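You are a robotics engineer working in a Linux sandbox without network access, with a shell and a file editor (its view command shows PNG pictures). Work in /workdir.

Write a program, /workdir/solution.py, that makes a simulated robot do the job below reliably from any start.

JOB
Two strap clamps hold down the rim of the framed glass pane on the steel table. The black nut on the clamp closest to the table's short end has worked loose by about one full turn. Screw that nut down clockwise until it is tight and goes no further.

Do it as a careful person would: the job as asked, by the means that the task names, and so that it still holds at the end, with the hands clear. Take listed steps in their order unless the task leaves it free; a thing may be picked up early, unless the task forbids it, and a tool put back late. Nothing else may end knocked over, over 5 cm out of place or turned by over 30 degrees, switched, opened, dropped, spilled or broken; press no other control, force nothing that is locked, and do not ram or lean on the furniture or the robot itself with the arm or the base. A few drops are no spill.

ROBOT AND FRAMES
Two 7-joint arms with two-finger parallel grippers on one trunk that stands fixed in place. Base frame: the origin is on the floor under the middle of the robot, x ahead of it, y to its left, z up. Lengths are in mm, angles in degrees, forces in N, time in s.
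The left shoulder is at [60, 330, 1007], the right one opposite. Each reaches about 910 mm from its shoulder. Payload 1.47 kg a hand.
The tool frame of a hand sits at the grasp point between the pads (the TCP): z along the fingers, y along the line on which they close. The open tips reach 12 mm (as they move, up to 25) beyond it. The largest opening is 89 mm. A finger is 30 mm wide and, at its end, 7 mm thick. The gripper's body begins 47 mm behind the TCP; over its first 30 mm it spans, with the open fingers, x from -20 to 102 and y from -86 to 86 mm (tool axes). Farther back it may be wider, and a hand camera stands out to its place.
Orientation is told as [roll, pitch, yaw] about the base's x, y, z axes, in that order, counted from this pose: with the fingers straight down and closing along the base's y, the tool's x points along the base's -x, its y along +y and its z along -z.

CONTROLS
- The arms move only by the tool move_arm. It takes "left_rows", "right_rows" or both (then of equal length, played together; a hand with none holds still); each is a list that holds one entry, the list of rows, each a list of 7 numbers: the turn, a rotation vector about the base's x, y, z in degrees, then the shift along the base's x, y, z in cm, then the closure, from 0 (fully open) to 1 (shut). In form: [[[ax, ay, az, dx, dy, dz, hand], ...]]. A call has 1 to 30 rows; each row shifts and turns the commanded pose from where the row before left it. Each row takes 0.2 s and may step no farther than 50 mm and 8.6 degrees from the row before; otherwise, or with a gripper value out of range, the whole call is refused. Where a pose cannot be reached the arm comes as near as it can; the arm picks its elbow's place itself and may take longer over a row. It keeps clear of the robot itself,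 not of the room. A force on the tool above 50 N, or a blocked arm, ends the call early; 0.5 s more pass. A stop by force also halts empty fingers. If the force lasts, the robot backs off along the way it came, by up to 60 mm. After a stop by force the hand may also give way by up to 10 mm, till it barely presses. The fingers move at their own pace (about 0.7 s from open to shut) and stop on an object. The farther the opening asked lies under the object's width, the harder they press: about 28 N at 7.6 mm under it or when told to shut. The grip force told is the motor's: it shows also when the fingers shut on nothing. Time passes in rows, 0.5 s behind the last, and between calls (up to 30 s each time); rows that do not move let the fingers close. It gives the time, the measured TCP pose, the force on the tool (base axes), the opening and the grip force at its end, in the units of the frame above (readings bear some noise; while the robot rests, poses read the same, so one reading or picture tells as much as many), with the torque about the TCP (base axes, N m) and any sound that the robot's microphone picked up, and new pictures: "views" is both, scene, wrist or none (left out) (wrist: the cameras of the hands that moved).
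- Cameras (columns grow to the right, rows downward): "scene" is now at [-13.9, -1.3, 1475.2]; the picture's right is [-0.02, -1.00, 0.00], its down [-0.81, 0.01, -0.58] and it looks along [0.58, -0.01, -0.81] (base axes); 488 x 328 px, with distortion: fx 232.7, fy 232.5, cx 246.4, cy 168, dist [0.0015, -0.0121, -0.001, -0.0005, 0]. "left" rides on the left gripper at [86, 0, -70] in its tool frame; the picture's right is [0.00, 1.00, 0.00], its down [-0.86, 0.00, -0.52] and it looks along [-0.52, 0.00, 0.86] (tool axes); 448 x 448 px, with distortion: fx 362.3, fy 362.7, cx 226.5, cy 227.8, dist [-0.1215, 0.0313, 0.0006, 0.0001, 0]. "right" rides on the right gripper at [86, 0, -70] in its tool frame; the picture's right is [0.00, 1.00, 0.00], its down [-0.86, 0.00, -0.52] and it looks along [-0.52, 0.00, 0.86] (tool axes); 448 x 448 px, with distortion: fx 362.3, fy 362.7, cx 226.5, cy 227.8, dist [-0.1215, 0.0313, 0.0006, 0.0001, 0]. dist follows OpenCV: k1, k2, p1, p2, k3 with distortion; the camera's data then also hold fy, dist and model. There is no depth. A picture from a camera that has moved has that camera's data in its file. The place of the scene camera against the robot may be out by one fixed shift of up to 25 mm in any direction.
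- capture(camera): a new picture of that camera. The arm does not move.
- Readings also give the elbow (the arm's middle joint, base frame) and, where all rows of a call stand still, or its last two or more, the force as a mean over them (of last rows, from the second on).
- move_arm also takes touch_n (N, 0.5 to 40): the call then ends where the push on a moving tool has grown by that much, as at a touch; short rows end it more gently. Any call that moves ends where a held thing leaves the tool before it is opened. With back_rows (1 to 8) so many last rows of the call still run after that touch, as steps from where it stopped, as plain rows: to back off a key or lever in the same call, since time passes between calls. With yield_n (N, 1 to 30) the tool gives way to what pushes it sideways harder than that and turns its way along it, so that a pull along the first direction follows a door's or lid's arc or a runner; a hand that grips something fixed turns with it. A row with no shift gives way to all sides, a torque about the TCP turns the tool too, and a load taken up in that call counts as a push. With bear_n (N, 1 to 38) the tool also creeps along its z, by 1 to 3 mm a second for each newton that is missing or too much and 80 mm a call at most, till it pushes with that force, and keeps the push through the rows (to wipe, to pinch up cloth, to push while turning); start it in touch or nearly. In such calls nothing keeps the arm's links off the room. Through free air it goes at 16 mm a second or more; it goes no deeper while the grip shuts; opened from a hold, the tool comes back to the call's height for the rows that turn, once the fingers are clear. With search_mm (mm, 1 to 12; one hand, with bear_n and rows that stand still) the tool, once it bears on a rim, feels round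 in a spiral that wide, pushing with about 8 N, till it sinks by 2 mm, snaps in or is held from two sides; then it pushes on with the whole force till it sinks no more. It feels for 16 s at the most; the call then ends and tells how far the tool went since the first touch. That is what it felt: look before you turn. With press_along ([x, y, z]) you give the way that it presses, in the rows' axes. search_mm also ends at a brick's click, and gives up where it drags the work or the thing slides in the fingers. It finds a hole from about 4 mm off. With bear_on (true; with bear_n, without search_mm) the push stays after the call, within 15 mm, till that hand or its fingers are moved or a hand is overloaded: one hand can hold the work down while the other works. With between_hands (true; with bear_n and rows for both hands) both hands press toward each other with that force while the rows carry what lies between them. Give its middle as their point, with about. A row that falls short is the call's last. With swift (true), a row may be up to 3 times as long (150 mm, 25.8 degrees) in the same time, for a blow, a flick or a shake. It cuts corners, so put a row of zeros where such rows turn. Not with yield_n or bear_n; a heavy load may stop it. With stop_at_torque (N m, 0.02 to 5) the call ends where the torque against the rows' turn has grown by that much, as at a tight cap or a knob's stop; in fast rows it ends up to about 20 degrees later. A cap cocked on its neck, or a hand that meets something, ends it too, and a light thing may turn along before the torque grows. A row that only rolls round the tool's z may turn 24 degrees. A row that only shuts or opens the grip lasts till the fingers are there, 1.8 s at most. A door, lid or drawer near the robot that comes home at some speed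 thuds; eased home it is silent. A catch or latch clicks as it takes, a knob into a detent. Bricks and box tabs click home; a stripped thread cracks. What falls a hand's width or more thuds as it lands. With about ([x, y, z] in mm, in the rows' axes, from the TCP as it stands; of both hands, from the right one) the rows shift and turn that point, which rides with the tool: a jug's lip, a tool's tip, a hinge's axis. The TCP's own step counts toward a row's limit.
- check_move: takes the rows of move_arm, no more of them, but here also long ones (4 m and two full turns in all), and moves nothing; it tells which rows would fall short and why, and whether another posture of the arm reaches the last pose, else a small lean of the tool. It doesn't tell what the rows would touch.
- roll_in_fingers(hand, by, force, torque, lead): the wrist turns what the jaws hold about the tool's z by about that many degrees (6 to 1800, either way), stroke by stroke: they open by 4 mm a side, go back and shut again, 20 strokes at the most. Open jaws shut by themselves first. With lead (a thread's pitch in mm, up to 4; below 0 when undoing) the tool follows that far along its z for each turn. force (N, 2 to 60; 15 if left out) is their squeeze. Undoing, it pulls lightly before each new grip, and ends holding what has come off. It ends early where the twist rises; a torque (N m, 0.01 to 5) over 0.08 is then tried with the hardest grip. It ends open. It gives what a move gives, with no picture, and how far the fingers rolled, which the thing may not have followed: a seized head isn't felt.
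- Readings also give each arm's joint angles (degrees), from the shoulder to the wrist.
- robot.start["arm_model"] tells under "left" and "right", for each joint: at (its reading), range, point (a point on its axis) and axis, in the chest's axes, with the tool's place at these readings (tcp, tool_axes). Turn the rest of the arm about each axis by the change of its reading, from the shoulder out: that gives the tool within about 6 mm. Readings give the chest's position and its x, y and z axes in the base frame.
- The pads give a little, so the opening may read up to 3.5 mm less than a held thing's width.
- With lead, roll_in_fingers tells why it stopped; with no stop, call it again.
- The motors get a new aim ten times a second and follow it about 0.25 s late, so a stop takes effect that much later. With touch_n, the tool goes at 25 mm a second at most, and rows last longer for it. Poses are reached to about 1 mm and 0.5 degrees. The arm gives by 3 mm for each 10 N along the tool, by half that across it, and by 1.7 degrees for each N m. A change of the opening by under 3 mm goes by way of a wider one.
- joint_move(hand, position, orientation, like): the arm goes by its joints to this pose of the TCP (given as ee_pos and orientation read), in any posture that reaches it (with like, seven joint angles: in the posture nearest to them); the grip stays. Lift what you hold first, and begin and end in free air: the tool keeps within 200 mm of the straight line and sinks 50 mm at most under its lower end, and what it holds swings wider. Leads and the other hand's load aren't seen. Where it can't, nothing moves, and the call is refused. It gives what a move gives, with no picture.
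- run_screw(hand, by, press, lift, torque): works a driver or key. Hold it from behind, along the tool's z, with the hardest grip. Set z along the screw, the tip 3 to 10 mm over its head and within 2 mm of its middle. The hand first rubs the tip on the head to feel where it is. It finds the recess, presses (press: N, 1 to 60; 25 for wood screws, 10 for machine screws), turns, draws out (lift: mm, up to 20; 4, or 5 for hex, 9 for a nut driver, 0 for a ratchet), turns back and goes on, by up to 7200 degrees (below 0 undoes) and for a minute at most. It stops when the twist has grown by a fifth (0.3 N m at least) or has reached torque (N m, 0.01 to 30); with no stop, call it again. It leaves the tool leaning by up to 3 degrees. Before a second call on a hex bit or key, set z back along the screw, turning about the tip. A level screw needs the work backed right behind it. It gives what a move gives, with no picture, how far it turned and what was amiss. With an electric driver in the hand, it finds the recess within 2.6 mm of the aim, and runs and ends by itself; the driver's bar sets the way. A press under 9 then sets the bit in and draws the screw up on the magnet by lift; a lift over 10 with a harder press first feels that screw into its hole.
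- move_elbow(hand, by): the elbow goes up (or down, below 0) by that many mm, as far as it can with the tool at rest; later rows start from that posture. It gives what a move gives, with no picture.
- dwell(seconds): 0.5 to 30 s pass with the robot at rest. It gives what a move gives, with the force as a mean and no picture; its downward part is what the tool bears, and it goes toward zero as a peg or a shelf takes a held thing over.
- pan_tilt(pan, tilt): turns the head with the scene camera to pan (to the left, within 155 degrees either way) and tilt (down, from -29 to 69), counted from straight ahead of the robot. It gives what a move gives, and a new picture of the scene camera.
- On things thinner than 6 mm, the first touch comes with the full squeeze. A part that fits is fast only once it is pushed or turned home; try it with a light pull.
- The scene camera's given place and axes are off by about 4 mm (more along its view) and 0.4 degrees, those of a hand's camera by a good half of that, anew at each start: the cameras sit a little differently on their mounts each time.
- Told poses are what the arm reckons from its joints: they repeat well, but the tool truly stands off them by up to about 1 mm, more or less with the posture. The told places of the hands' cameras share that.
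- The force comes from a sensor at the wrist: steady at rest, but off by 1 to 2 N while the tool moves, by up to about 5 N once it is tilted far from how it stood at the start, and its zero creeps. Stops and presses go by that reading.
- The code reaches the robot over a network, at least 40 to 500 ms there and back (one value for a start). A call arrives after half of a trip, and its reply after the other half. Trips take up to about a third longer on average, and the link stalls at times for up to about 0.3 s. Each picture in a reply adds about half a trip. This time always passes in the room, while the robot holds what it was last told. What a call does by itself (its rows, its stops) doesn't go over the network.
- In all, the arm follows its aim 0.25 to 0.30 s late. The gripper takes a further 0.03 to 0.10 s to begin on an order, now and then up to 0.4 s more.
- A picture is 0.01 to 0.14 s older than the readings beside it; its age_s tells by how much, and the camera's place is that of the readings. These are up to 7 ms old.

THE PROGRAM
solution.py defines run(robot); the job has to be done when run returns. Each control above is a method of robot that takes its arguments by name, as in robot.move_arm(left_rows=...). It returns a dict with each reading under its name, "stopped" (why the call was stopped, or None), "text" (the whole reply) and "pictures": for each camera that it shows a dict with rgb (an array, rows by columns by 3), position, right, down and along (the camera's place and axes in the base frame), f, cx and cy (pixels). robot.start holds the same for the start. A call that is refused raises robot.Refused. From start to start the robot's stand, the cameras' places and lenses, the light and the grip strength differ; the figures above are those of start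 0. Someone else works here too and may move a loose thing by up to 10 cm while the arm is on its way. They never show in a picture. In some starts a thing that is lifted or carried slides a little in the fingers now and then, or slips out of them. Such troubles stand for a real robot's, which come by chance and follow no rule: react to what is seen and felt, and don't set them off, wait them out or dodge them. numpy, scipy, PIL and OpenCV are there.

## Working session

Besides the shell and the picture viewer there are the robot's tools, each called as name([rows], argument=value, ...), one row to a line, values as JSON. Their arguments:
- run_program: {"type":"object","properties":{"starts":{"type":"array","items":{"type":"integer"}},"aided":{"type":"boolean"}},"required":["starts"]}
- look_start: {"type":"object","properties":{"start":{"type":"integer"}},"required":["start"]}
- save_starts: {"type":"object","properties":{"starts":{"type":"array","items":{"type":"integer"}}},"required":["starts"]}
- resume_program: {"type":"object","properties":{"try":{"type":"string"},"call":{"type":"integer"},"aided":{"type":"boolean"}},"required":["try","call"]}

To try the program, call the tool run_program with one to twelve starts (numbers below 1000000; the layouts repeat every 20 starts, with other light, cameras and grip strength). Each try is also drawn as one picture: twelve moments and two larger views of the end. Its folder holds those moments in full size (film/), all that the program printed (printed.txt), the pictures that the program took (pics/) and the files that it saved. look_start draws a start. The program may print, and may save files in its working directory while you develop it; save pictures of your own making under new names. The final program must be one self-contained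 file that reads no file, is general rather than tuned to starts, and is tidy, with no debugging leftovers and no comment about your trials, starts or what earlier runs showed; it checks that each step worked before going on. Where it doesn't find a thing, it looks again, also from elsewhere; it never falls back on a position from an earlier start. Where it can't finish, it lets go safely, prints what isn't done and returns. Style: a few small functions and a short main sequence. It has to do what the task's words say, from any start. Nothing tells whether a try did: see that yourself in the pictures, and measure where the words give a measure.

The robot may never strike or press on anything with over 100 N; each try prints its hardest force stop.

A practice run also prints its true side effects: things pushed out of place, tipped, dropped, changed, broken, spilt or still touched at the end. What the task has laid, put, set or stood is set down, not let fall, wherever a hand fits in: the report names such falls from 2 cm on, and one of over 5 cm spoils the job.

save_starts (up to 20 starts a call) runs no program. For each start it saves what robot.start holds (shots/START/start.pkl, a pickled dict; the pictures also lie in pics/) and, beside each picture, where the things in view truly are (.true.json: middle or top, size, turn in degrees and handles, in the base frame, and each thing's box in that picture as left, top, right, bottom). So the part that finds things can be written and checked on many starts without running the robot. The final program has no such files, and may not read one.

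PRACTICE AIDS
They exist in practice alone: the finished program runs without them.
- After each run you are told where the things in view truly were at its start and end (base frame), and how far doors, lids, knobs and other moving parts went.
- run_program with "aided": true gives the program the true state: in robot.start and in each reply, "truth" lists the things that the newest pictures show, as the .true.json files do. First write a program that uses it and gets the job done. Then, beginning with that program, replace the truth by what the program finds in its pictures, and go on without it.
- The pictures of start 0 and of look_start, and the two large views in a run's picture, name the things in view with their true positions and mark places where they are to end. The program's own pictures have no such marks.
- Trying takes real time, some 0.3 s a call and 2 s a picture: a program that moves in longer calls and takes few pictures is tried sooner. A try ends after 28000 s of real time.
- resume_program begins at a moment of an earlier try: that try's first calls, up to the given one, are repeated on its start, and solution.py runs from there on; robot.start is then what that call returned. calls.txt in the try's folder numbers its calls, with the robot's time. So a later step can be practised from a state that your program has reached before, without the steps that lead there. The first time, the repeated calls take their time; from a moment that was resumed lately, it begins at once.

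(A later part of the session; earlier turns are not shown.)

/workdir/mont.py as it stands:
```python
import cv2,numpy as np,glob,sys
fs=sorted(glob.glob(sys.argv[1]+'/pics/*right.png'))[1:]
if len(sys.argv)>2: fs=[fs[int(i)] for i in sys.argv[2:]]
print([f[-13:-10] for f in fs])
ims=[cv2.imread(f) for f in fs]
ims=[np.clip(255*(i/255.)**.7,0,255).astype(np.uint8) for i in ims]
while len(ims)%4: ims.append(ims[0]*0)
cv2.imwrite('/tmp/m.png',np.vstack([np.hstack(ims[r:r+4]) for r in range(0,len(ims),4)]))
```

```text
truly, at the start (base frame, mm): outer clamp nut middle [643.0, 3.0, 857.0], turned to 210.0 degrees (shut -150.0, open 720.0); pack one catch middle [596.0, 299.0, 918.0], turned to -0.0 degrees (shut 0.0, open 9.0); drill battery middle [594.0, 299.0, 862.0], turned 92.0 degrees; steel step block middle [548.0, 3.0, 842.0], turned -90.0 degrees; drill head rocker switch middle [668.0, 277.0, 930.0], turned to -12.0 degrees (shut -12.0, open 12.0); steel clamp strap middle [625.0, 3.0, 836.0], turned -90.0 degrees; outer clamp washer middle [643.0, 3.0, 849.0], slid to 1.1 (shut -1.0, open 6.0); stop screw middle [643.0, 104.0, 797.0], turned 90.0 degrees; wooden block middle [695.0, 8.0, 817.0], turned 90.0 degrees; drill tool head middle [760.0, 320.0, 890.0], turned 92.0 degrees; stop screw middle [744.0, 155.0, 797.0], turned 90.0 degrees
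truly, at the end (base frame, mm): outer clamp nut middle [643.0, 3.0, 856.0], turned to -156.6 degrees (shut -150.0, open 720.0); outer clamp washer middle [643.0, 3.0, 847.0], slid to -0.8 (shut -1.0, open 6.0); steel clamp strap middle [625.0, 3.0, 836.0], turned -90.0 degrees; wooden block middle [695.0, 8.0, 817.0], turned 90.0 degrees; steel step block middle [548.0, 3.0, 842.0], turned -90.0 degrees; stop screw middle [643.0, 104.0, 797.0], turned 90.0 degrees; framed glass pane middle [802.0, -4.0, 805.0], turned 90.0 degrees; stop screw middle [744.0, 155.0, 797.0], turned 90.0 degrees; drill head rocker switch middle [668.0, 277.0, 930.0], turned to -12.0 degrees (shut -12.0, open 12.0); wooden block middle [910.0, 12.0, 817.0], turned 90.0 degrees; pack one catch middle [596.0, 299.0, 918.0], turned to -0.0 degrees (shut 0.0, open 9.0); drill battery middle [594.0, 299.0, 862.0], turned 92.0 degrees; drill head speed dial middle [670.0, 324.0, 936.0], turned to -45.0 degrees (shut -45.0, open 45.0); drill tool head middle [760.0, 320.0, 890.0], turned 92.0 degrees; steel clamp strap middle [981.0, 3.0, 836.0], turned 90.0 degrees; steel step block middle [1058.0, 3.0, 842.0], turned 90.0 degrees
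truly, parts that move: outer clamp nut turns from -150 (shut) to 720 (open) degrees: 210 at the start, -156.6 to 210 on the way, -156.6 at the end; pack one catch turns from 0 (shut) to 9 (open) degrees: -0 at the start, -0 to -0 on the way, -0 at the end; drill head rocker switch turns from -12 (shut) to 12 (open) degrees: -12 at the start, -12 to -12 on the way, -12 at the end; outer clamp washer slides from -1 (shut) to 6 (open) mm: 1.1 at the start, -0.8 to 1.1 on the way, -0.8 at the end; inner clamp nut turns from -150 (shut) to 720 (open) degrees: -141.4 at the start, -141.4 to -141.4 on the way, -141.4 at the end; inner clamp washer slides from -1 (shut) to 6 (open) mm: -0.7 at the start, -0.7 to -0.7 on the way, -0.7 at the end; drill head speed dial turns from -45 (shut) to 45 (open) degrees: -45 at the start, -45 to -45 on the way, -45 at the end
.2 gf 27.7 NUT [-148.7]  []
open t 63.4 p [642.4, 3.6, 877.4] o [-0.4, -0.2, 120.2] F [0.2, 0.1, -0.1] M [-0.02, 0.05, 0.0] gap 31.8 gf 0.1 NUT [-148.7]  []
back t 66.3 p [642.5, 3.6, 877.3] o [0.0, -0.1, -59.9] F [-0.1, 0.4, -0.3] M [-0.07, 0.0, 0.01] gap 31.8 gf 0.0 NUT [-148.7]  []
grip t 67.8 p [642.1, 3.7, 877.4] o [-0.1, -0.1, -59.7] F [-2.6, -1.0, 0.7] M [-0.04, 0.04, 0.11] gap 19.2 gf 28.3 NUT [-148.6]  []
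   TURN t 70.4 p [642.6, 3.1, 877.2] o [0.1, -0.2, 119.7] F [0.8, -1.1, 0.2] M [-0.19, 0.0, -0.11] gap 19.2 gf 27.7 NUT [-151.5]  []
open t 71.6 p [643.3, 3.9, 877.2] o [0.1, -0.2, 120.2] F [0.0, 0.1, 0.1] M [-0.02, 0.0, 0.0] gap 31.8 gf 0.0 NUT [-151.4]  []
back t 74.4 p [643.0, 3.7, 877.1] o [-0.1, -0.2, -59.9] F [0.0, 0.2, -0.1] M [-0.02, 0.0, 0.0] gap 31.8 gf 0.2 NUT [-151.4]  []
grip t 75.9 p [642.6, 3.2, 876.8] o [-0.1, -0.2, -60.1] F [-2.3, -1.1, 0.3] M [-0.02, 0.03, -0.05] gap 19.2 gf 27.7 NUT [-151.4]  []
   TURN t 78.7 p [642.7, 2.9, 877.2] o [0.1, -0.1, 119.8] F [0.5, -1.5, 0.0] M [-0.09, 0.0, -0.06] gap 19.6 gf 27.6 NUT [-153.2]  []
open t 79.8 p [642.2, 4.2, 877.3] o [0.1, -0.1, 120.3] F [0.1, 0.0, -0.3] M [0.0, 0.01, 0.0] gap 31.8 gf 0.1 NUT [-153.2]  []
back t 82.7 p [642.8, 3.1, 877.4] o [0.0, -0.2, -60.0] F [-0.1, 0.2, 0.0] M [-0.03, -0.01, 0.0] gap 31.8 gf 0.1 NUT [-153.2]  []
grip t 84.0 p [642.6, 3.1, 877.2] o [-0.1, -0.2, -60.2] F [0.0, 0.2, 0.0] M [-0.05, 0.03, -0.04] gap 19.6 gf 27.9 NUT [-153.1]  []
   TURN t 86.6 p [642.3, 3.6, 877.3] o [0.0, 0.1, 120.0] F [0.4, -0.4, 0.1] M [-0.09, -0.01, -0.04] gap 19.9 gf 27.8 NUT [-156.2]  []
open t 87.8 p [643.3, 3.6, 877.2] o [0.0, 0.1, 120.0] F [0.1, 0.1, 0.0] M [-0.02, 0.02, -0.01] gap 31.5 gf 0.0 NUT [-156.1]  []
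back t 90.6 p [642.8, 3.6, 877.3] o [-0.1, -0.1, -60.0] F [0.0, 0.1, -0.1] M [-0.01, -0.01, 0.01] gap 31.5 gf 0.0 NUT [-156.1]  []
grip t 91.9 p [642.4, 3.8, 877.1] o [-0.2, -0.2, -60.2] F [-1.1, -0.6, 0.0] M [0.06, -0.04, 0.02] gap 19.9 gf 28.6 NUT [-156.1]  []
   TURN t 94.4 p [642.7, 2.7, 877.6] o [0.0, 0.1, 119.7] F [-1.3, -3.6, 0.3] M [0.05, -0.06, -0.01] gap 19.9 gf 27.5 NUT [-156.6]  []
open t 95.6 p [642.8, 3.7, 877.6] o [-0.1, -0.3, 120.0] F [0.1, -0.1, -0.2] M [0.01, 0.01, 0.0] gap 31.5 gf 0.1 NUT [-156.6]  []
back t 98.5 p [642.8, 3.3, 876.8] o [-0.1, 0.0, -60.0] F [0.0, 0.1, 0.1] M [-0.01, 0.0, 0.0] gap 31.5 gf 0.0 NUT [-156.6]  []
up t 101.0 p [642.5, 3.7, 917.1] o [0.0, 0.0, -60.2] F [-0.2, 0.2, 0.1] M [-0.03, -0.02, -0.01] gap 88.9 gf 0.1 NUT [-156.6]  []

start 8: the program ran to its end; ended at 92 s after 47 calls; force stops 0; side effects: none; picture: runs/007_start8/film.png
truly, at the start (base frame, mm): outer clamp nut middle [543.0, 2.0, 857.0], turned to 210.0 degrees (shut -150.0, open 720.0); pack one catch middle [496.0, 299.0, 918.0], turned to -0.0 degrees (shut 0.0, open 9.0); steel step block middle [448.0, 2.0, 842.0], turned -90.0 degrees; drill head rocker switch middle [569.0, 277.0, 930.0], turned to -12.0 degrees (shut -12.0, open 12.0); steel clamp strap middle [525.0, 2.0, 836.0], turned -90.0 degrees; outer clamp washer middle [543.0, 2.0, 849.0], slid to 1.1 (shut -1.0, open 6.0); drill head speed dial middle [571.0, 324.0, 936.0], turned to -45.0 degrees (shut -45.0, open 45.0); drill battery middle [494.0, 299.0, 862.0], turned 91.0 degrees; wooden block middle [595.0, 7.0, 817.0], turned 90.0 degrees; stop screw middle [543.0, 104.0, 797.0], turned 90.0 degrees; drill tool head middle [660.0, 319.0, 890.0], turned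 92.0 degrees; stop screw middle [644.0, 155.0, 797.0], turned 90.0 degrees
truly, at the end (base frame, mm): outer clamp nut middle [543.0, 2.0, 856.0], turned to -150.7 degrees (shut -150.0, open 720.0); outer clamp washer middle [543.0, 2.0, 847.0], slid to -0.8 (shut -1.0, open 6.0); steel clamp strap middle [525.0, 2.0, 836.0], turned -90.0 degrees; wooden block middle [595.0, 7.0, 817.0], turned 90.0 degrees; steel step block middle [448.0, 2.0, 842.0], turned -90.0 degrees; stop screw middle [543.0, 104.0, 797.0], turned 90.0 degrees; framed glass pane middle [702.0, -5.0, 805.0], turned 90.0 degrees; stop screw middle [644.0, 155.0, 797.0], turned 90.0 degrees; pack one catch middle [496.0, 299.0, 918.0], turned to -0.0 degrees (shut 0.0, open 9.0); drill head rocker switch middle [569.0, 277.0, 930.0], turned to -12.0 degrees (shut -12.0, open 12.0); wooden block middle [810.0, 12.0, 817.0], turned 90.0 degrees; drill head speed dial middle [571.0, 324.0, 936.0], turned to -45.0 degrees (shut -45.0, open 45.0); drill battery middle [494.0, 299.0, 862.0], turned 91.0 degrees; drill tool head middle [660.0, 319.0, 890.0], turned 92.0 degrees; steel clamp strap middle [881.0, 2.0, 836.0], turned 90.0 degrees; inner clamp nut middle [898.0, 2.0, 856.0], turned to -140.5 degrees (shut -150.0, open 720.0)
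truly, parts that move: outer clamp nut turns from -150 (shut) to 720 (open) degrees: 210 at the start, -150.7 to 210 on the way, -150.7 at the end; pack one catch turns from 0 (shut) to 9 (open) degrees: -0 at the start, -0 to -0 on the way, -0 at the end; drill head rocker switch turns from -12 (shut) to 12 (open) degrees: -12 at the start, -12 to -12 on the way, -12 at the end; outer clamp washer slides from -1 (shut) to 6 (open) mm: 1.1 at the start, -0.8 to 1.1 on the way, -0.8 at the end; drill head speed dial turns from -45 (shut) to 45 (open) degrees: -45 at the start, -45 to -45 on the way, -45 at the end; inner clamp nut turns from -150 (shut) to 720 (open) degrees: -141.4 at the start, -141.4 to -140.5 on the way, -140.5 at the end; inner clamp washer slides from -1 (shut) to 6 (open) mm: -0.7 at the start, -0.7 to -0.7 on the way, -0.7 at the end
-142.5]  []
open t 58.5 p [542.7, 2.3, 876.7] o [-0.3, -0.1, 119.9] F [0.0, 0.1, -0.5] M [-0.01, -0.01, 0.0] gap 31.8 gf 0.0 NUT [-142.5]  []
back t 61.1 p [542.9, 2.2, 876.7] o [0.0, -0.3, -60.2] F [-0.1, 0.2, 0.0] M [-0.04, -0.02, 0.0] gap 31.8 gf 0.1 NUT [-142.5]  []
grip t 62.1 p [542.6, 2.0, 876.6] o [0.0, -0.3, -60.1] F [0.0, -0.1, -0.1] M [0.02, -0.21, 0.06] gap 20.3 gf 22.9 NUT [-142.5]  []
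   TURN t 64.5 p [542.5, 2.2, 877.1] o [-0.3, 0.2, 120.3] F [-1.8, -0.9, 0.5] M [0.01, 0.11, 0.24] gap 19.6 gf 22.7 NUT [-144.9]  []
open t 65.6 p [542.5, 2.0, 877.1] o [-0.4, -0.3, 119.8] F [-0.3, 0.1, -0.1] M [-0.02, -0.05, 0.0] gap 31.5 gf 0.0 NUT [-144.9]  []
back t 68.2 p [542.6, 2.5, 876.9] o [0.0, -0.3, -60.1] F [0.1, 0.2, -0.3] M [-0.04, 0.02, 0.01] gap 31.5 gf 0.1 NUT [-144.9]  []
grip t 69.4 p [542.6, 2.3, 876.9] o [-0.4, -0.1, -60.1] F [0.8, 0.0, 0.3] M [-0.01, 0.15, 0.04] gap 19.9 gf 22.8 NUT [-144.9]  []
   TURN t 71.8 p [542.3, 2.6, 877.4] o [-0.4, -0.3, 120.0] F [0.1, 0.9, -0.1] M [0.02, -0.16, 0.18] gap 19.6 gf 22.9 NUT [-146.3]  []
open t 72.9 p [542.7, 1.8, 876.5] o [-0.3, -0.2, 120.0] F [0.0, 0.1, -0.3] M [-0.02, 0.0, 0.0] gap 32.5 gf 0.1 NUT [-146.3]  []
back t 75.5 p [543.0, 1.5, 876.5] o [0.0, 0.0, -59.9] F [0.0, 0.3, -0.1] M [-0.04, 0.0, 0.01] gap 32.5 gf 0.0 NUT [-146.3]  []
grip t 76.7 p [542.9, 1.8, 876.6] o [0.0, 0.0, -59.8] F [0.8, 0.0, -0.1] M [0.03, -0.17, 0.09] gap 19.6 gf 22.8 NUT [-146.3]  []
   TURN t 79.2 p [542.8, 1.8, 876.7] o [-0.2, -0.1, 119.9] F [-1.1, -2.0, 0.2] M [-0.08, 0.15, 0.08] gap 19.2 gf 22.7 NUT [-148.5]  []
open t 80.2 p [542.8, 2.0, 876.7] o [-0.2, -0.1, 120.0] F [0.0, 0.1, -0.3] M [-0.02, -0.01, 0.01] gap 31.8 gf 0.0 NUT [-148.5]  []
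back t 82.8 p [543.0, 2.1, 877.6] o [-0.1, -0.4, -59.9] F [-0.2, 0.5, -0.1] M [-0.07, -0.03, 0.0] gap 31.8 gf 0.0 NUT [-148.5]  []
grip t 84.0 p [543.1, 2.0, 876.6] o [-0.2, -0.3, -59.8] F [-0.5, -0.6, 1.0] M [-0.03, 0.25, 0.14] gap 19.2 gf 23.0 NUT [-148.5]  []
   TURN t 86.5 p [543.1, 1.2, 876.5] o [-0.2, -0.1, 119.8] F [-0.4, -2.3, -0.3] M [-0.06, -0.01, -0.04] gap 19.2 gf 22.9 NUT [-150.7]  []
open t 87.5 p [542.8, 2.3, 876.8] o [-0.2, 0.0, 119.8] F [-0.2, 0.1, -0.2] M [-0.02, -0.03, 0.01] gap 31.5 gf 0.1 NUT [-150.7]  []
back t 90.1 p [543.1, 1.8, 876.9] o [-0.1, -0.3, -60.0] F [-0.1, 0.0, -0.3] M [0.0, -0.01, 0.0] gap 31.5 gf 0.0 NUT [-150.7]  []
up t 92.3 p [543.0, 2.0, 916.7] o [-0.2, -0.2, -60.2] F [-0.4, 0.0, -0.3] M [-0.01, -0.06, 0.01] gap 88.9 gf 0.1 NUT [-150.7]  []
```

```bash
cd /workdir; for s in 0 1 2 3 5 6 7 8; do echo "start $s: $(grep -E '^stud' runs/007_start$s/printed.txt | cut -d' ' -f4-7) gf $(grep -E '^grip' runs/007_start$s/printed.txt | head -1| sed 's/.*gf \([0-9.]*\).*/\1/') :" $(grep -E 'TURN|^back' runs/007_start$s/printed.txt | sed 's/.*NUT \[\([-0-9.]*\)\].*/\1/'); done; grep -B3 -A4 'left the tool' runs/007_start3/printed.txt | cut -c1-150; python3 mont.py runs/007_start6 0 1 2 3 4 5 7 8
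```

```text
start 0: p [543.3, 2.0, 890.8] gf 28.1 : 30.1 30.1 -131.3 -131.3 -138.0 -138.0 -141.1 -141.1 -142.9 -142.9 -144.9 -144.9 -147.5 -147.5 -148.8 -148.8
start 1: p [593.3, -46.7, 890.6] gf 27.7 : 30.2 30.0 -137.4 -137.4 -143.1 -143.1 -146.1 -146.1 -148.3 -148.3 -150.8 -150.8 -152.5 -152.4 -153.1 -153.0
start 2: p [593.2, 2.4, 890.3] gf 28.0 : 30.4 30.4 -135.6 -135.6 -142.3 -142.3 -146.3 -146.3 -148.1 -148.1 -149.9 -149.9 -152.2 -152.1 -153.1 -153.0
start 3: p [643.2, 2.2, 891.8] gf 27.8 : 30.3 30.3 -139.0 -139.0 -148.1 -148.1 -151.9 -151.8 -133.3 -128.8 -145.3 -145.3 -149.8 -149.8 -152.6 -152.6
start 5: p [594.0, -46.6, 891.6] gf 20.7 : 30.2 30.2 -124.3 -124.3 -133.2 -133.2 -138.4 -138.4 -142.3 -142.3 -144.0 -144.0 -146.3 -146.3 -147.1 -147.1
start 6: p [593.8, 2.8, 891.1] gf 28.0 : 29.9 29.7 -130.9 -130.9 -138.3 -138.3 -141.7 -141.7 -143.3 -143.3 -124.2 -124.1 -136.4 -136.4 -140.2 -140.2
start 7: p [642.7, 3.5, 891.0] gf 28.0 : 29.9 29.9 -138.2 -138.2 -144.8 -144.7 -148.7 -148.7 -151.5 -151.4 -153.2 -153.2 -156.2 -156.1 -156.6 -156.6
start 8: p [543.3, 2.4, 890.7] gf 23.0 : 30.2 30.2 -131.0 -131.1 -138.4 -138.3 -142.5 -142.5 -144.9 -144.9 -146.3 -146.3 -148.5 -148.5 -150.7 -150.7
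open t 59.4 p [643.1, 3.1, 876.4] o [-0.3, 0.0, 119.8] F [0.7, 0.2, 0.1] M [-0.03, 0.12, 0.0] gap 32.0 gf 0.2 NUT [-151.8]  []
back t 62.1 p [643.0, 2.7, 876.9] o [0.0, -0.1, -59.8] F [0.6, -0.1, 0.4] M [0.02, 0.1, -0.01] gap 32.0 gf 0.0 NUT [-151.8]  []
grip t 63.4 p [643.2, 2.9, 876.7] o [0.1, -0.1, -60.0] F [2.3, 0.3, 0.4] M [0.23, 0.03, -0.05] gap 19.2 gf 28.5 NUT [-151.8]  []
   TURN t 65.0 p [642.8, 3.3, 876.6] o [0.0, 0.0, -132.7] F [0.5, 0.3, 0.6] M [-0.07, 0.14, -0.14] gap 22.0 gf 27.9 NUT [-133.3] stopped in row 6 (rig
open t 66.1 p [642.8, 3.3, 876.6] o [0.0, -0.1, -132.7] F [0.7, -0.1, 0.0] M [0.02, 0.11, 0.0] gap 31.6 gf 0.0 NUT [-133.2]  []
back t 69.3 p [642.6, 2.2, 877.0] o [-0.3, 0.1, 47.3] F [1.0, -0.4, 0.2] M [0.06, 0.16, 0.01] gap 31.6 gf 0.1 NUT [-128.8]  []
grip t 70.4 p [642.9, 2.9, 877.1] o [-0.3, 0.0, 47.3] F [0.6, 0.1, 0.5] M [0.1, 0.15, -0.07] gap 22.0 gf 28.7 NUT [-128.7]  []
   TURN t 72.9 p [643.0, 2.8, 876.6] o [-0.3, 0.2, -132.1] F [1.6, 0.2, 0.1] M [0.11, 0.15, 0.34] gap 21.2 gf 27.8 NUT [-145.3]  []
['002', '003', '005', '006', '007', '009', '018', '024']
```

View /tmp/m.png

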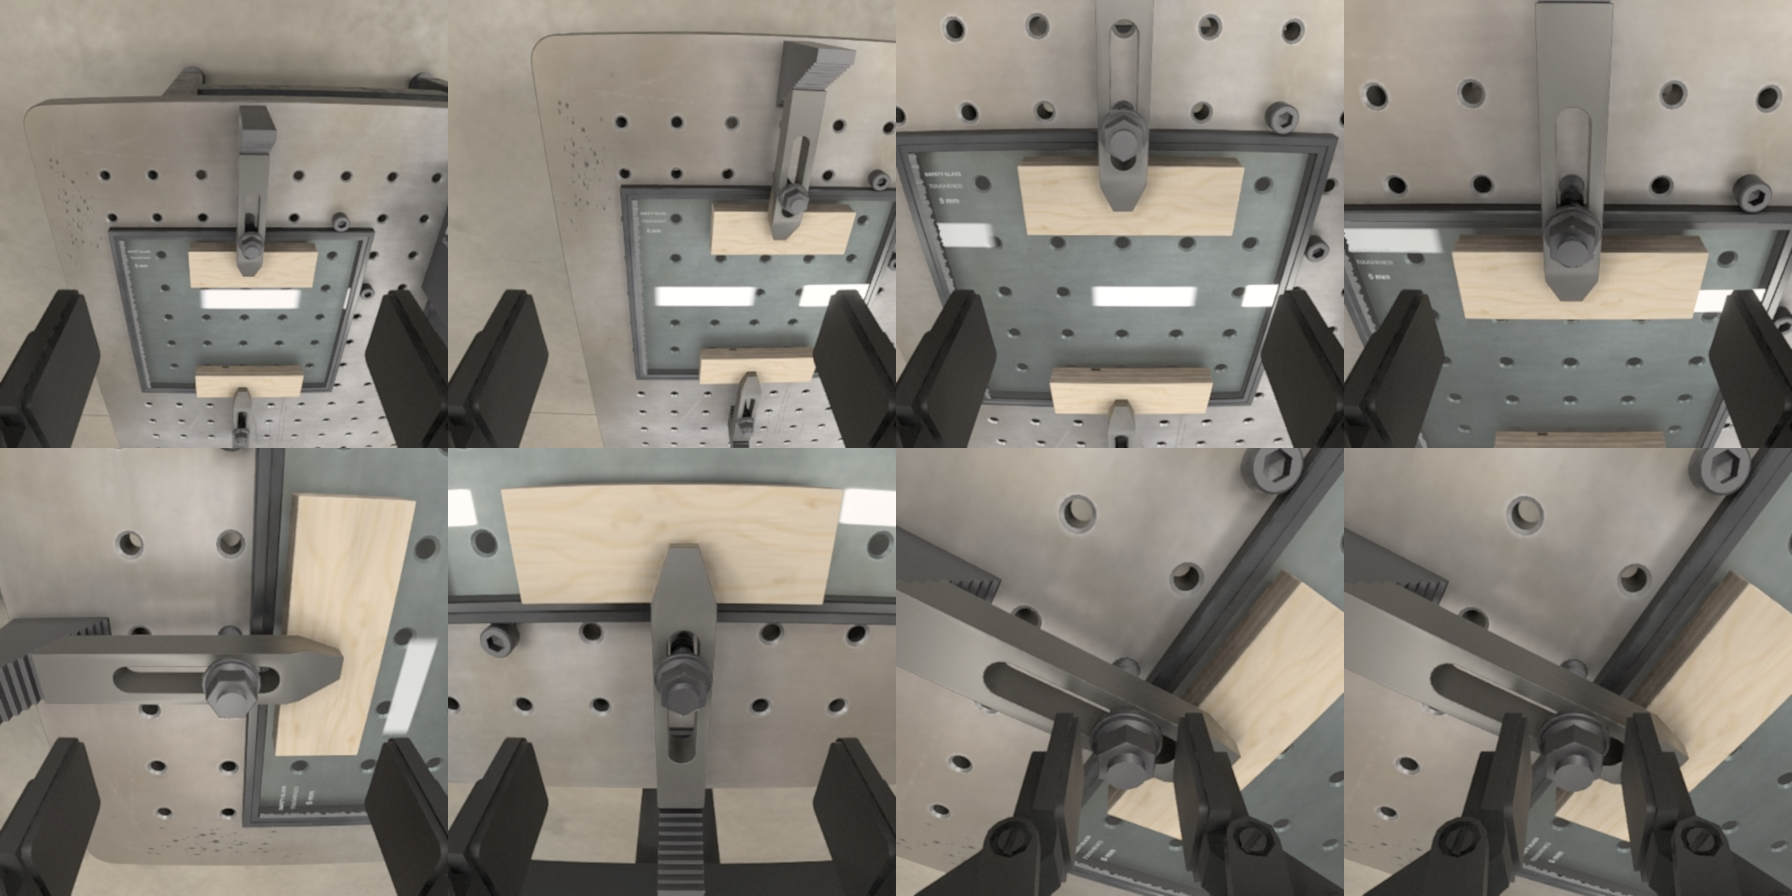

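```bash
cd /workdir; cat > data.py <<'E'
import cv2,numpy as np,json,glob,re,ast
def load(f):
    c=json.load(open(f[:-4]+'.json'))
    for k in ['position','right','down','along','dist']: c[k]=np.array(c[k],float)
    c['rgb']=cv2.imread(f)[:,:,::-1].copy(); return c
def run(d):
    txt=open(d+'/printed.txt').read()
    nut=np.array([float(x) for x in re.findall(r'\(([-0-9.]+)\)',txt.split('\n')[0])])
    angs=[float(x) for x in re.findall(r'^back.*NUT \[([-0-9.]+)\]',txt,re.M)]
    fs=sorted(glob.glob(d+'/pics/*right.png'))
    return nut,[load(f) for f in fs],angs
def proj(c,P):
    R=np.array([c['right'],c['down'],c['along']]); q=(P-c['position'])@R.T
    x,y=q[...,0]/q[...,2],q[...,1]/q[...,2]; k1,k2,p1,p2,k3=c['dist']; r=x*x+y*y; s=1+k1*r+k2*r*r+k3*r**3
    return np.stack([c['f']*(x*s+2*p1*x*y+p2*(r+2*x*x))+c['cx'],c['fy']*(y*s+p1*(r+2*y*y)+2*p2*x*y)+c['cy']],-1)
E
python3 - <<'E'
from data import *
nut,ps,angs=run('runs/007_start0'); print(nut,len(ps),angs)
out=[]
for k in (1,3,5,7):
    u,v=np.meshgrid(np.arange(-130,90,1/6),np.arange(-22,22,1/6))
    P=np.stack([nut[0]+u,nut[1]+v,0*u+846.5],-1); m=proj(ps[k],P).astype(np.float32)
    im=cv2.remap(ps[k]['rgb'][:,:,::-1].copy(),m[...,0],m[...,1],cv2.INTER_CUBIC)
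    im=np.clip(im*1.7,0,255).astype(np.uint8)
    for t in range(-130,90,10):
        x=(t+130)*6; cv2.line(im,(x,0),(x,10),(0,0,255),1); cv2.putText(im,str(t),(x-10,22),0,.35,(0,0,255))
    for t in range(-20,21,5):
        y=(t+22)*6; cv2.line(im,(0,y),(10,y),(0,0,255),1)
    out.append(im)
cv2.imwrite('/tmp/m.png',np.vstack(out))
E
```

```text
[543.    2.4 857. ] 18 [30.1, -131.3, -138.0, -141.1, -142.9, -144.9, -147.5, -148.8]
```

View /tmp/m.png

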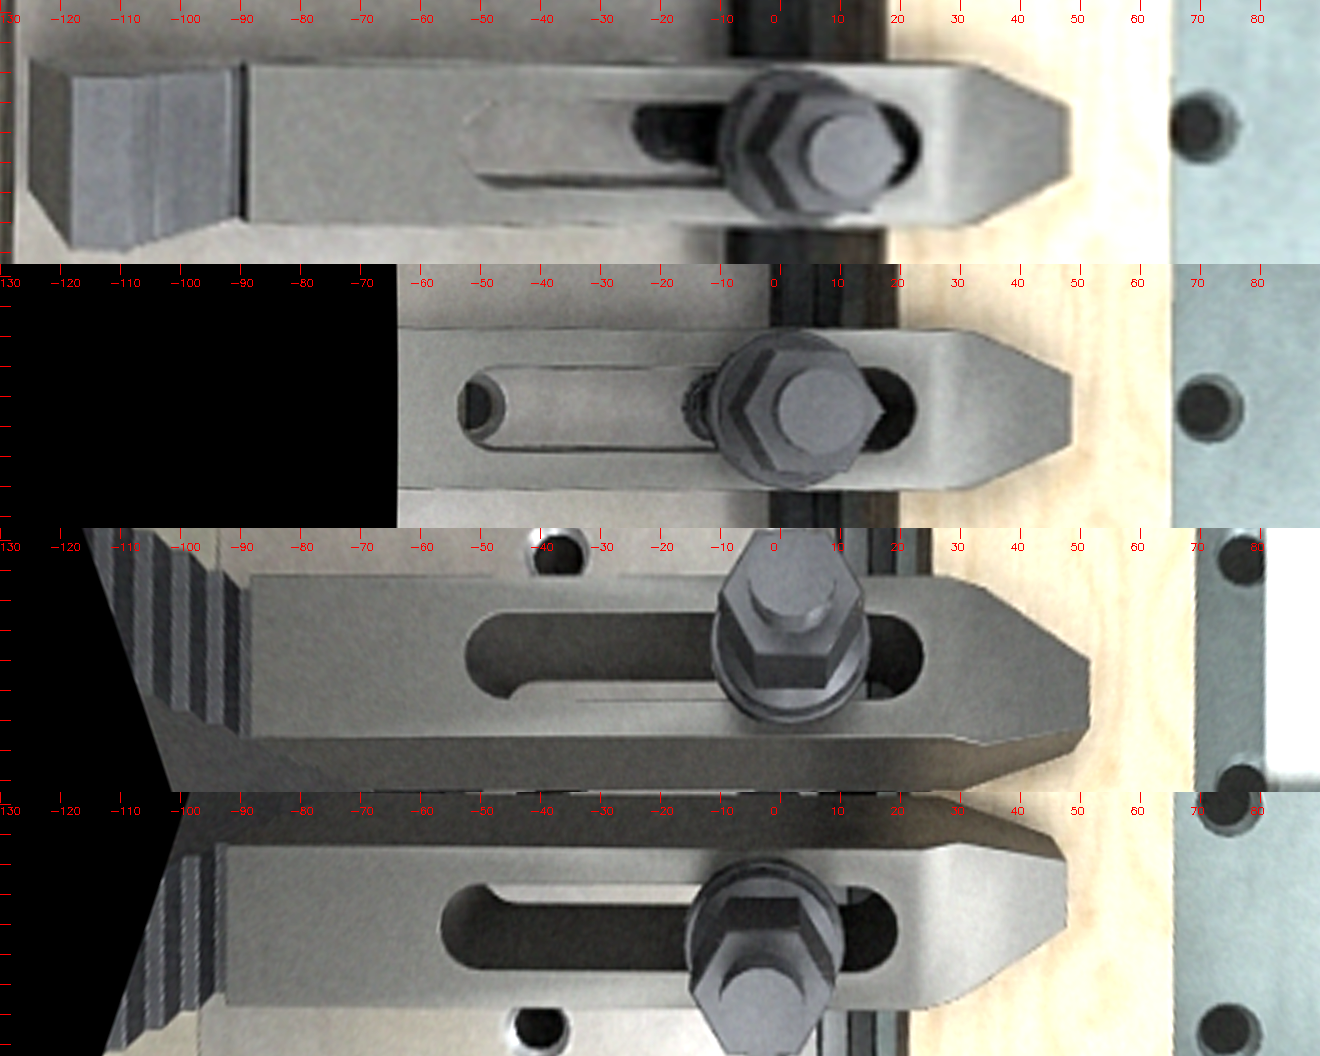

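```bash
cd /workdir; cat > fitmodel.py <<'E'
from data import *
from scipy.ndimage import map_coordinates, gaussian_filter
from scipy.optimize import minimize
from scipy.spatial.transform import Rotation as Rot
import sys
def grads(c,s):
    g=np.log(c['rgb'].astype(float).mean(2)+10)
    return gaussian_filter(g,s,order=(0,1)),gaussian_filter(g,s,order=(1,0))
def seg(a,b,n): 
    a,b=np.array(a,float),np.array(b,float); t=np.linspace(.12,.88,n)[:,None]; return a+(b-a)*t,np.tile((b-a)/np.linalg.norm(b-a),(n,1))
def arc(r,z,a0,a1,n,u=0):
    a=np.radians(np.linspace(a0,a1,n)); return np.c_[u+r*np.cos(a),r*np.sin(a),0*a+z],np.c_[-np.sin(a),np.cos(a),0*a]
def model(m,face):
    af,zt,zb,rs,zs,rf,zf,rw,zw=m; R=af/np.sqrt(3); L=[]
    for k in range(6):
        a,b=np.radians([60*k,60*k+60]); A=[R*np.cos(a),R*np.sin(a)];B=[R*np.cos(b),R*np.sin(b)]
        L.append(seg(A+[zt],B+[zt],10))
        if np.cos((a+b)/2-np.radians(face))>.3: L.append(seg(A+[zb],B+[zb],10))
    L+= [arc(rs,zs,0,350,36),arc(rf,zf,face-80,face+80,25),arc(rw,zw,face-100,face+100,30)]
    for s in (1,-1): L+=[seg([-60,13.4*s,0],[25,13.4*s,0],20),seg([-47,7*s,0],[-15,7*s,0],10)]
    L+=[arc(7,0,100,260,12,-47.5),arc(7,0,-80,80,12,14.8)]
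    return np.vstack([l[0] for l in L]),np.vstack([l[1] for l in L])
for st in (0,1,2,3):
    nut,ps,angs=run(f'runs/007_start{st}'); views=ps[3:8]
    def cam(c,x):
        R=np.array([c['right'],c['down'],c['along']]); d=dict(c); d['position']=c['position']+x[:3]@R
        R=Rot.from_rotvec(x[3:6],degrees=True).as_matrix()@R; d['right'],d['down'],d['along']=R; return d
    def cost(x,G):
        s=0
        for c,g in zip(views,G):
            c=cam(c,x); o=np.array([nut[0]+x[6],nut[1]+x[7],846.5]); v=c['position']-o
            P,T=model(x[8:],np.degrees(np.arctan2(v[1],v[0])))
            p=proj(c,P+o); t=proj(c,P+o+T*.1)-p; t/=np.linalg.norm(t,axis=1)[:,None]
            gx=map_coordinates(g[0],p.T[::-1],order=1);gy=map_coordinates(g[1],p.T[::-1],order=1)
            s+=np.sqrt(np.abs(gx*t[:,1]-gy*t[:,0])+.003).sum()
        return -s+.3*(x[3:6]**2).sum()
    x=np.array([0,0,0,0,0,0,0,0,19,15.5,7,6,20,12,5,13,2.5],float)
    G=[grads(c,1.5) for c in views]
    best=min((cost(np.r_[a,b,x[2:]],G),a,b) for a in np.arange(-4,4.1,.5) for b in np.arange(-4,4.1,.5)); x[:2]=best[1:]
    r=minimize(lambda y:cost(np.r_[y,x[8:]],G),x[:8],method='Powell'); x[:8]=r.x
    G=[grads(c,.8) for c in views]
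    for it in range(60):
        h=.4*.95**it; f=cost(x,G)
        for i in range(len(x)):
            for sg in (1,-1):
                y=x.copy(); y[i]+=sg*h*(.3 if 3<=i<6 else 1); fy=cost(y,G)
                if fy<f: x,f=y,fy; break
    print(st,np.round(x[:8],2),'af,zt,zb,rs,zs,rf,zf,rw,zw',np.round(x[8:],2))
    if st==0:
        out=[]
        for c in views[:4]:
            c=cam(c,x); o=np.array([nut[0]+x[6],nut[1]+x[7],846.5]); v=c['position']-o
            P,T=model(x[8:],np.degrees(np.arctan2(v[1],v[0]))); p=proj(c,P+o); q=np.round(proj(c,o+[0,0,10])).astype(int)-45
            im=cv2.resize(np.clip(c['rgb'][q[1]:q[1]+90,q[0]:q[0]+90,::-1]*2.,0,255).astype(np.uint8),None,fx=5,fy=5,interpolation=cv2.INTER_CUBIC)
            for a in (p-q+.5)*5-.5: cv2.circle(im,tuple(np.round(a).astype(int)),1,(0,0,255),-1)
            out.append(im)
        cv2.imwrite('/tmp/m.png',np.hstack(out))
E
time python3 fitmodel.py
```

```text
0 [-2.22 -0.85 -0.62  0.07  0.02  0.11 -0.5  -0.05] af,zt,zb,rs,zs,rf,zf,rw,zw [18.62 15.8   6.81  6.39 20.02 12.01  6.26 13.15  3.01]
1 [ 0.66  0.51  0.65  0.05  0.02  0.3   0.66 -0.85] af,zt,zb,rs,zs,rf,zf,rw,zw [18.62 15.76  6.67  6.59 20.23 11.68  5.33 13.18  2.01]
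2 [-0.91  0.51 -2.37  0.1  -0.05  0.28 -0.01  0.18] af,zt,zb,rs,zs,rf,zf,rw,zw [18.75 15.53  6.93  6.36 19.68 11.66  5.26 13.3   2.11]
3 [-1.84 -1.48 -1.17  0.1  -0.04 -0.1   0.52  1.2 ] af,zt,zb,rs,zs,rf,zf,rw,zw [18.44 15.93  6.8   6.4  20.15 11.63  5.29 13.16  2.3 ]
real	0m39.979s
user	0m39.664s
sys	0m0.198s
```

View /tmp/m.png

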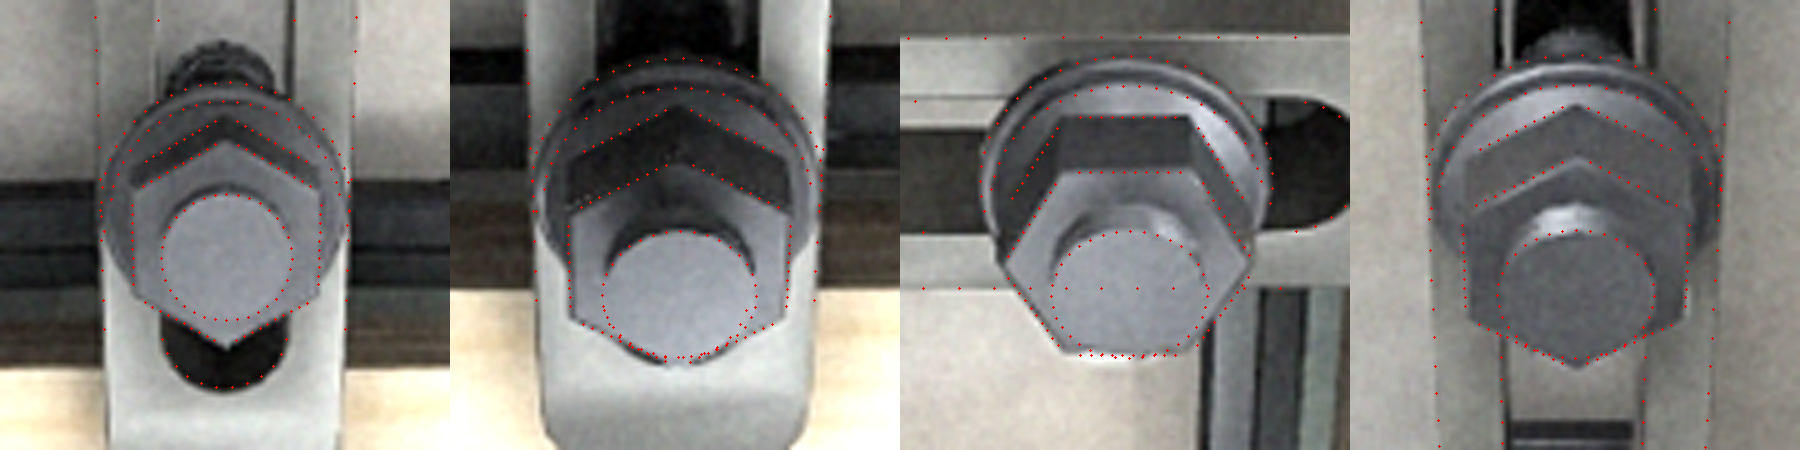

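```bash
cd /workdir; cat > vis.py <<'E'
import cv2
import numpy as np
from scipy.ndimage import gaussian_filter

NUT_FLATS = 18.8

def ring(radius, corners=48, start=0, end=360):
    return radius * np.exp(1j * np.radians(np.linspace(start, end, corners + 1)))

HEXAGON = ring(NUT_FLATS / np.sqrt(3), 6)
SLOT = np.r_[ring(7, 12, 90, 270) - 47.5, -14 - 7j]
NUT = [(0.0, ring(6.35), False), (-4.5, HEXAGON, False), (-13.5, HEXAGON, True),
       (-15.0, ring(11.7), True), (-18.0, ring(13.2), True)]
CLAMP = [(0.0, ring(6.35), False), (-18.0, ring(13.2), True),
         (-20.0, np.array([30 + 13.4j, -90.5 + 13.4j, -90.5 - 13.4j, 30 - 13.4j]), False),
         (-20.0, np.r_[-14 + 7j, SLOT], False),
         (-20.0, ring(7, 8, -60, 60) + 14.8, False),
         (-26.0, np.array([33 - 13.4j, 53 - 6j]), False),
         (-26.0, np.array([33 + 13.4j, 53 + 6j]), False),
         (-30.0, np.array([53 - 6j, 53 + 6j]), False)]

def project(picture, points):
    axes = np.array([picture["right"], picture["down"], picture["along"]])
    seen = (points - picture["position"]) @ axes.T
    x, y = seen[..., 0] / seen[..., 2], seen[..., 1] / seen[..., 2]
    k1, k2, p1, p2, k3 = picture["dist"]
    r2 = x * x + y * y
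    radial = 1 + r2 * (k1 + r2 * (k2 + r2 * k3))
    column = picture["cx"] + picture["f"] * (x * radial + 2 * p1 * x * y + p2 * (r2 + 2 * x * x))
    row = picture["cy"] + picture["fy"] * (y * radial + 2 * p2 * x * y + p1 * (r2 + 2 * y * y))
    return np.where((seen[..., 2:] > 0) & (r2[..., None] < 1.5), np.stack([column, row], -1), -99)

G0=0.02; BL=1.0
def edge_map(picture, centre, cells, cell):
    x, y = np.mgrid[-cells:cells + 1, -cells:cells + 1] * cell
    pixels = project(picture, centre + np.dstack([x, y, 0 * x])).astype(np.float32)
    grey = np.log(picture["rgb"].mean(2) + 10).astype(np.float32)
    plan = cv2.remap(grey, pixels, None, cv2.INTER_CUBIC, borderValue=np.nan)
    pixel = np.linalg.norm(centre - picture["position"]) / picture["f"] / cell
    blur = max(0.7, BL * pixel)
    slope = gaussian_filter(plan, blur, order=(1, 0)) + 1j * gaussian_filter(plan, blur, order=(0, 1))
    slope = np.nan_to_num(slope) * pixel
    edges = slope ** 2 / (abs(slope) + 1e-9) / (abs(slope) + G0)
    return np.dstack([edges.real, edges.imag]).astype(np.float32)

def stencil(outline, near_side, towards, cells, cell):
    result = np.zeros((2 * cells + 1,) * 2, complex)
    for a, b in zip(outline[:-1], outline[1:]):
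        normal = -1j * (b - a) / abs(b - a)
        if not near_side or (normal / towards).real > 0:
            count = int(2 * abs(b - a) / cell) + 1
            points = (a + (b - a) * (np.arange(count) + 0.5) / count) / cell + cells * (1 + 1j)
            np.add.at(result, (np.rint(points.real).astype(int), np.rint(points.imag).astype(int)),
                      normal ** 2 * abs(b - a) / count)
    return np.dstack([result.real, result.imag]).astype(np.float32)

def match(picture, shape, guess, reach, cell, turns, full=False):
    size = int(max(abs(outline).max() for _, outline, _ in shape) / cell) + 2
    reach = int(reach / cell)
    maps = {h: edge_map(picture, guess + [0, 0, h], reach + size, cell) for h in {h for h, _, _ in shape}}
    towards = complex(*(picture["position"] - guess)[:2])
    scores = []
    for turn in turns:
        total = length = 0
        for height, outline, near_side in shape:
            st = stencil(outline * np.exp(1j * np.radians(turn)), near_side, towards, size, cell)
            total = total + cv2.matchTemplate(maps[height], st, cv2.TM_CCORR)
            length += abs(np.diff(outline)).sum() * (0.5 if near_side else 1)
        scores.append(total / length)
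    scores = np.array(scores)
    if full: return scores
    k, i, j = np.unravel_index(scores.argmax(), scores.shape)
    return scores.max(), guess + [(i - reach) * cell, (j - reach) * cell, 0], turns[k]
E
cat > t1.py <<'E'
from data import *; import vis,time,sys
from vis import *
runs=[run(f'runs/007_start{s}') for s in (0,1,2,3,5,6,7,8)]
for G0,BL in [(.02,1),(.01,1),(.05,1)]:
  vis.G0,vis.BL=G0,BL
  for z in (866.5,840,895):
    res=[];t=time.time()
    for nut,ps,angs in runs:
      for k in (1,2):
        p=ps[k]; g=p['position']+p['along']*(z-p['position'][2])/p['along'][2]
        S=match(p,CLAMP,g,200,1.0,np.arange(-30,31,3),True)
        tr=np.r_[nut[:2],866.5]; tr=p['position']+(tr-p['position'])*(z-p['position'][2])/(866.5-p['position'][2])
        x,y=np.mgrid[-200:201,-200:201]; d=np.hypot(g[0]+x-tr[0],g[1]+y-tr[1]); M=S.max(0)
        res.append((M[d<6].max(),M[d>12].max(),M[d>60].max(),d.flat[M.argmax()]))
    res=np.array(res); print(G0,BL,z,'true min/mean',res[:,0].min().round(2),res[:,0].mean().round(2),'false max',res[:,1].max().round(2),res[:,2].max().round(2),'min ratio',(res[:,0]/res[:,1]).min().round(2),'err',res[:,3].max().round(1),'t',round((time.time()-t)/16,2))
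E
python3 t1.py
```

```text
0.02 1 866.5 true min/mean 0.55 0.63 false max 0.55 0.55 min ratio 1.17 err 4.9 t 2.47
0.02 1 840 true min/mean 0.4 0.44 false max 0.55 0.55 min ratio 0.9 err 258.0 t 2.25
0.02 1 895 true min/mean 0.44 0.47 false max 0.54 0.54 min ratio 0.87 err 219.1 t 2.2
0.01 1 866.5 true min/mean 0.6 0.68 false max 0.57 0.57 min ratio 1.23 err 4.9 t 2.43
0.01 1 840 true min/mean 0.45 0.49 false max 0.58 0.58 min ratio 0.94 err 258.0 t 2.6
0.01 1 895 true min/mean 0.49 0.52 false max 0.57 0.57 min ratio 0.93 err 184.9 t 2.6
0.05 1 866.5 true min/mean 0.45 0.52 false max 0.49 0.49 min ratio 1.07 err 4.6 t 2.79
0.05 1 840 true min/mean 0.33 0.35 false max 0.49 0.49 min ratio 0.83 err 258.0 t 3.07
0.05 1 895 true min/mean 0.34 0.37 false max 0.48 0.48 min ratio 0.76 err 219.1 t 2.98
```

```bash
cd /workdir; python3 - <<'E'
import re
s=open('vis.py').read()
s=s.replace("""            total = total + cv2.matchTemplate(maps[height], st, cv2.TM_CCORR)
            length += abs(np.diff(outline)).sum() * (0.5 if near_side else 1)
""","""            L = abs(np.diff(outline)).sum() * (0.5 if near_side else 1)
            total = total + cv2.matchTemplate(maps[height], st, cv2.TM_CCORR) / L**PW
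            length += L**(1-PW)
""").replace("G0=0.02; BL=1.0","G0=0.01; BL=1.0; PW=1.0")
open('vis.py','w').write(s)
E
cat > t1.py <<'E'
from data import *; import vis,time,sys
from vis import *
runs=[run(f'runs/007_start{s}') for s in (0,1,2,3,5,6,7,8)]
for G0,BL,PW,cell in [(.01,1,1,1.),(.01,1,.5,1.),(.005,1,.5,1.),(.01,1,.5,1.5),(.01,1.4,.5,1.5)]:
  vis.G0,vis.BL,vis.PW=G0,BL,PW
  for z in (866.5,855,880):
    res=[];t=time.time()
    for nut,ps,angs in runs:
      for k in (1,2):
        p=ps[k]; g=p['position']+p['along']*(z-p['position'][2])/p['along'][2]
        T=np.arange(-28,29,4)
        S=match(p,CLAMP,g,200,cell,T,True); n=S.shape[1]//2
        tr=np.r_[nut[:2],866.5]; tr=p['position']+(tr-p['position'])*(z-p['position'][2])/(866.5-p['position'][2])
        x,y=np.mgrid[-n:n+1,-n:n+1]*cell; d=np.hypot(g[0]+x-tr[0],g[1]+y-tr[1]); M=S.max(0)
        i=np.where(d>12,M,0).argmax()
        res.append((M[d<7].max(),M[d>12].max(),d.flat[M.argmax()],g[0]+x.flat[i]-tr[0],g[1]+y.flat[i]-tr[1],T[S.argmax(0).flat[i]]))
    res=np.array(res); print(G0,BL,PW,cell,z,'true min/mean',res[:,0].min().round(2),res[:,0].mean().round(2),'false max',res[:,1].max().round(2),res[res[:,1].argmax(),3:].round(),'min ratio',(res[:,0]/res[:,1]).min().round(2),'err',res[:,2].max().round(1),'t',round((time.time()-t)/16,2))
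E
python3 t1.py
```

```text
0.01 1 1 1.0 866.5 true min/mean 0.61 0.67 false max 0.4 [200. 132.   0.] min ratio 1.53 err 5.0 t 2.39
0.01 1 1 1.0 855 true min/mean 0.57 0.63 false max 0.39 [ 87. 127.  12.] min ratio 1.51 err 5.3 t 2.13
0.01 1 1 1.0 880 true min/mean 0.55 0.6 false max 0.39 [ 71. 127.   8.] min ratio 1.43 err 5.2 t 2.27
0.01 1 0.5 1.0 866.5 true min/mean 0.62 0.67 false max 0.46 [200. 131.   0.] min ratio 1.45 err 4.9 t 2.08
0.01 1 0.5 1.0 855 true min/mean 0.55 0.6 false max 0.44 [ 76. 139.   4.] min ratio 1.38 err 5.6 t 2.28
0.01 1 0.5 1.0 880 true min/mean 0.58 0.6 false max 0.45 [149. 124.   0.] min ratio 1.31 err 4.7 t 2.34
0.005 1 0.5 1.0 866.5 true min/mean 0.65 0.7 false max 0.49 [200. 131.   0.] min ratio 1.42 err 5.0 t 2.07
0.005 1 0.5 1.0 855 true min/mean 0.57 0.63 false max 0.48 [ 76. 139.   4.] min ratio 1.32 err 5.6 t 2.2
0.005 1 0.5 1.0 880 true min/mean 0.61 0.63 false max 0.47 [191. 126.   0.] min ratio 1.34 err 4.7 t 2.15
0.01 1 0.5 1.5 866.5 true min/mean 0.62 0.65 false max 0.45 [155. 129.   0.] min ratio 1.51 err 4.6 t 1.17
0.01 1 0.5 1.5 855 true min/mean 0.57 0.61 false max 0.41 [208. 136.   0.] min ratio 1.5 err 4.9 t 1.12
0.01 1 0.5 1.5 880 true min/mean 0.55 0.6 false max 0.45 [148. 125.   0.] min ratio 1.28 err 4.6 t 1.15
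0.01 1.4 0.5 1.5 866.5 true min/mean 0.61 0.64 false max 0.44 [155. 129.   0.] min ratio 1.46 err 4.6 t 1.18
0.01 1.4 0.5 1.5 855 true min/mean 0.57 0.6 false max 0.43 [ 77. 140.   4.] min ratio 1.4 err 4.9 t 1.14
0.01 1.4 0.5 1.5 880 true min/mean 0.56 0.6 false max 0.46 [149. 125.   0.] min ratio 1.29 err 4.6 t 1.15
```

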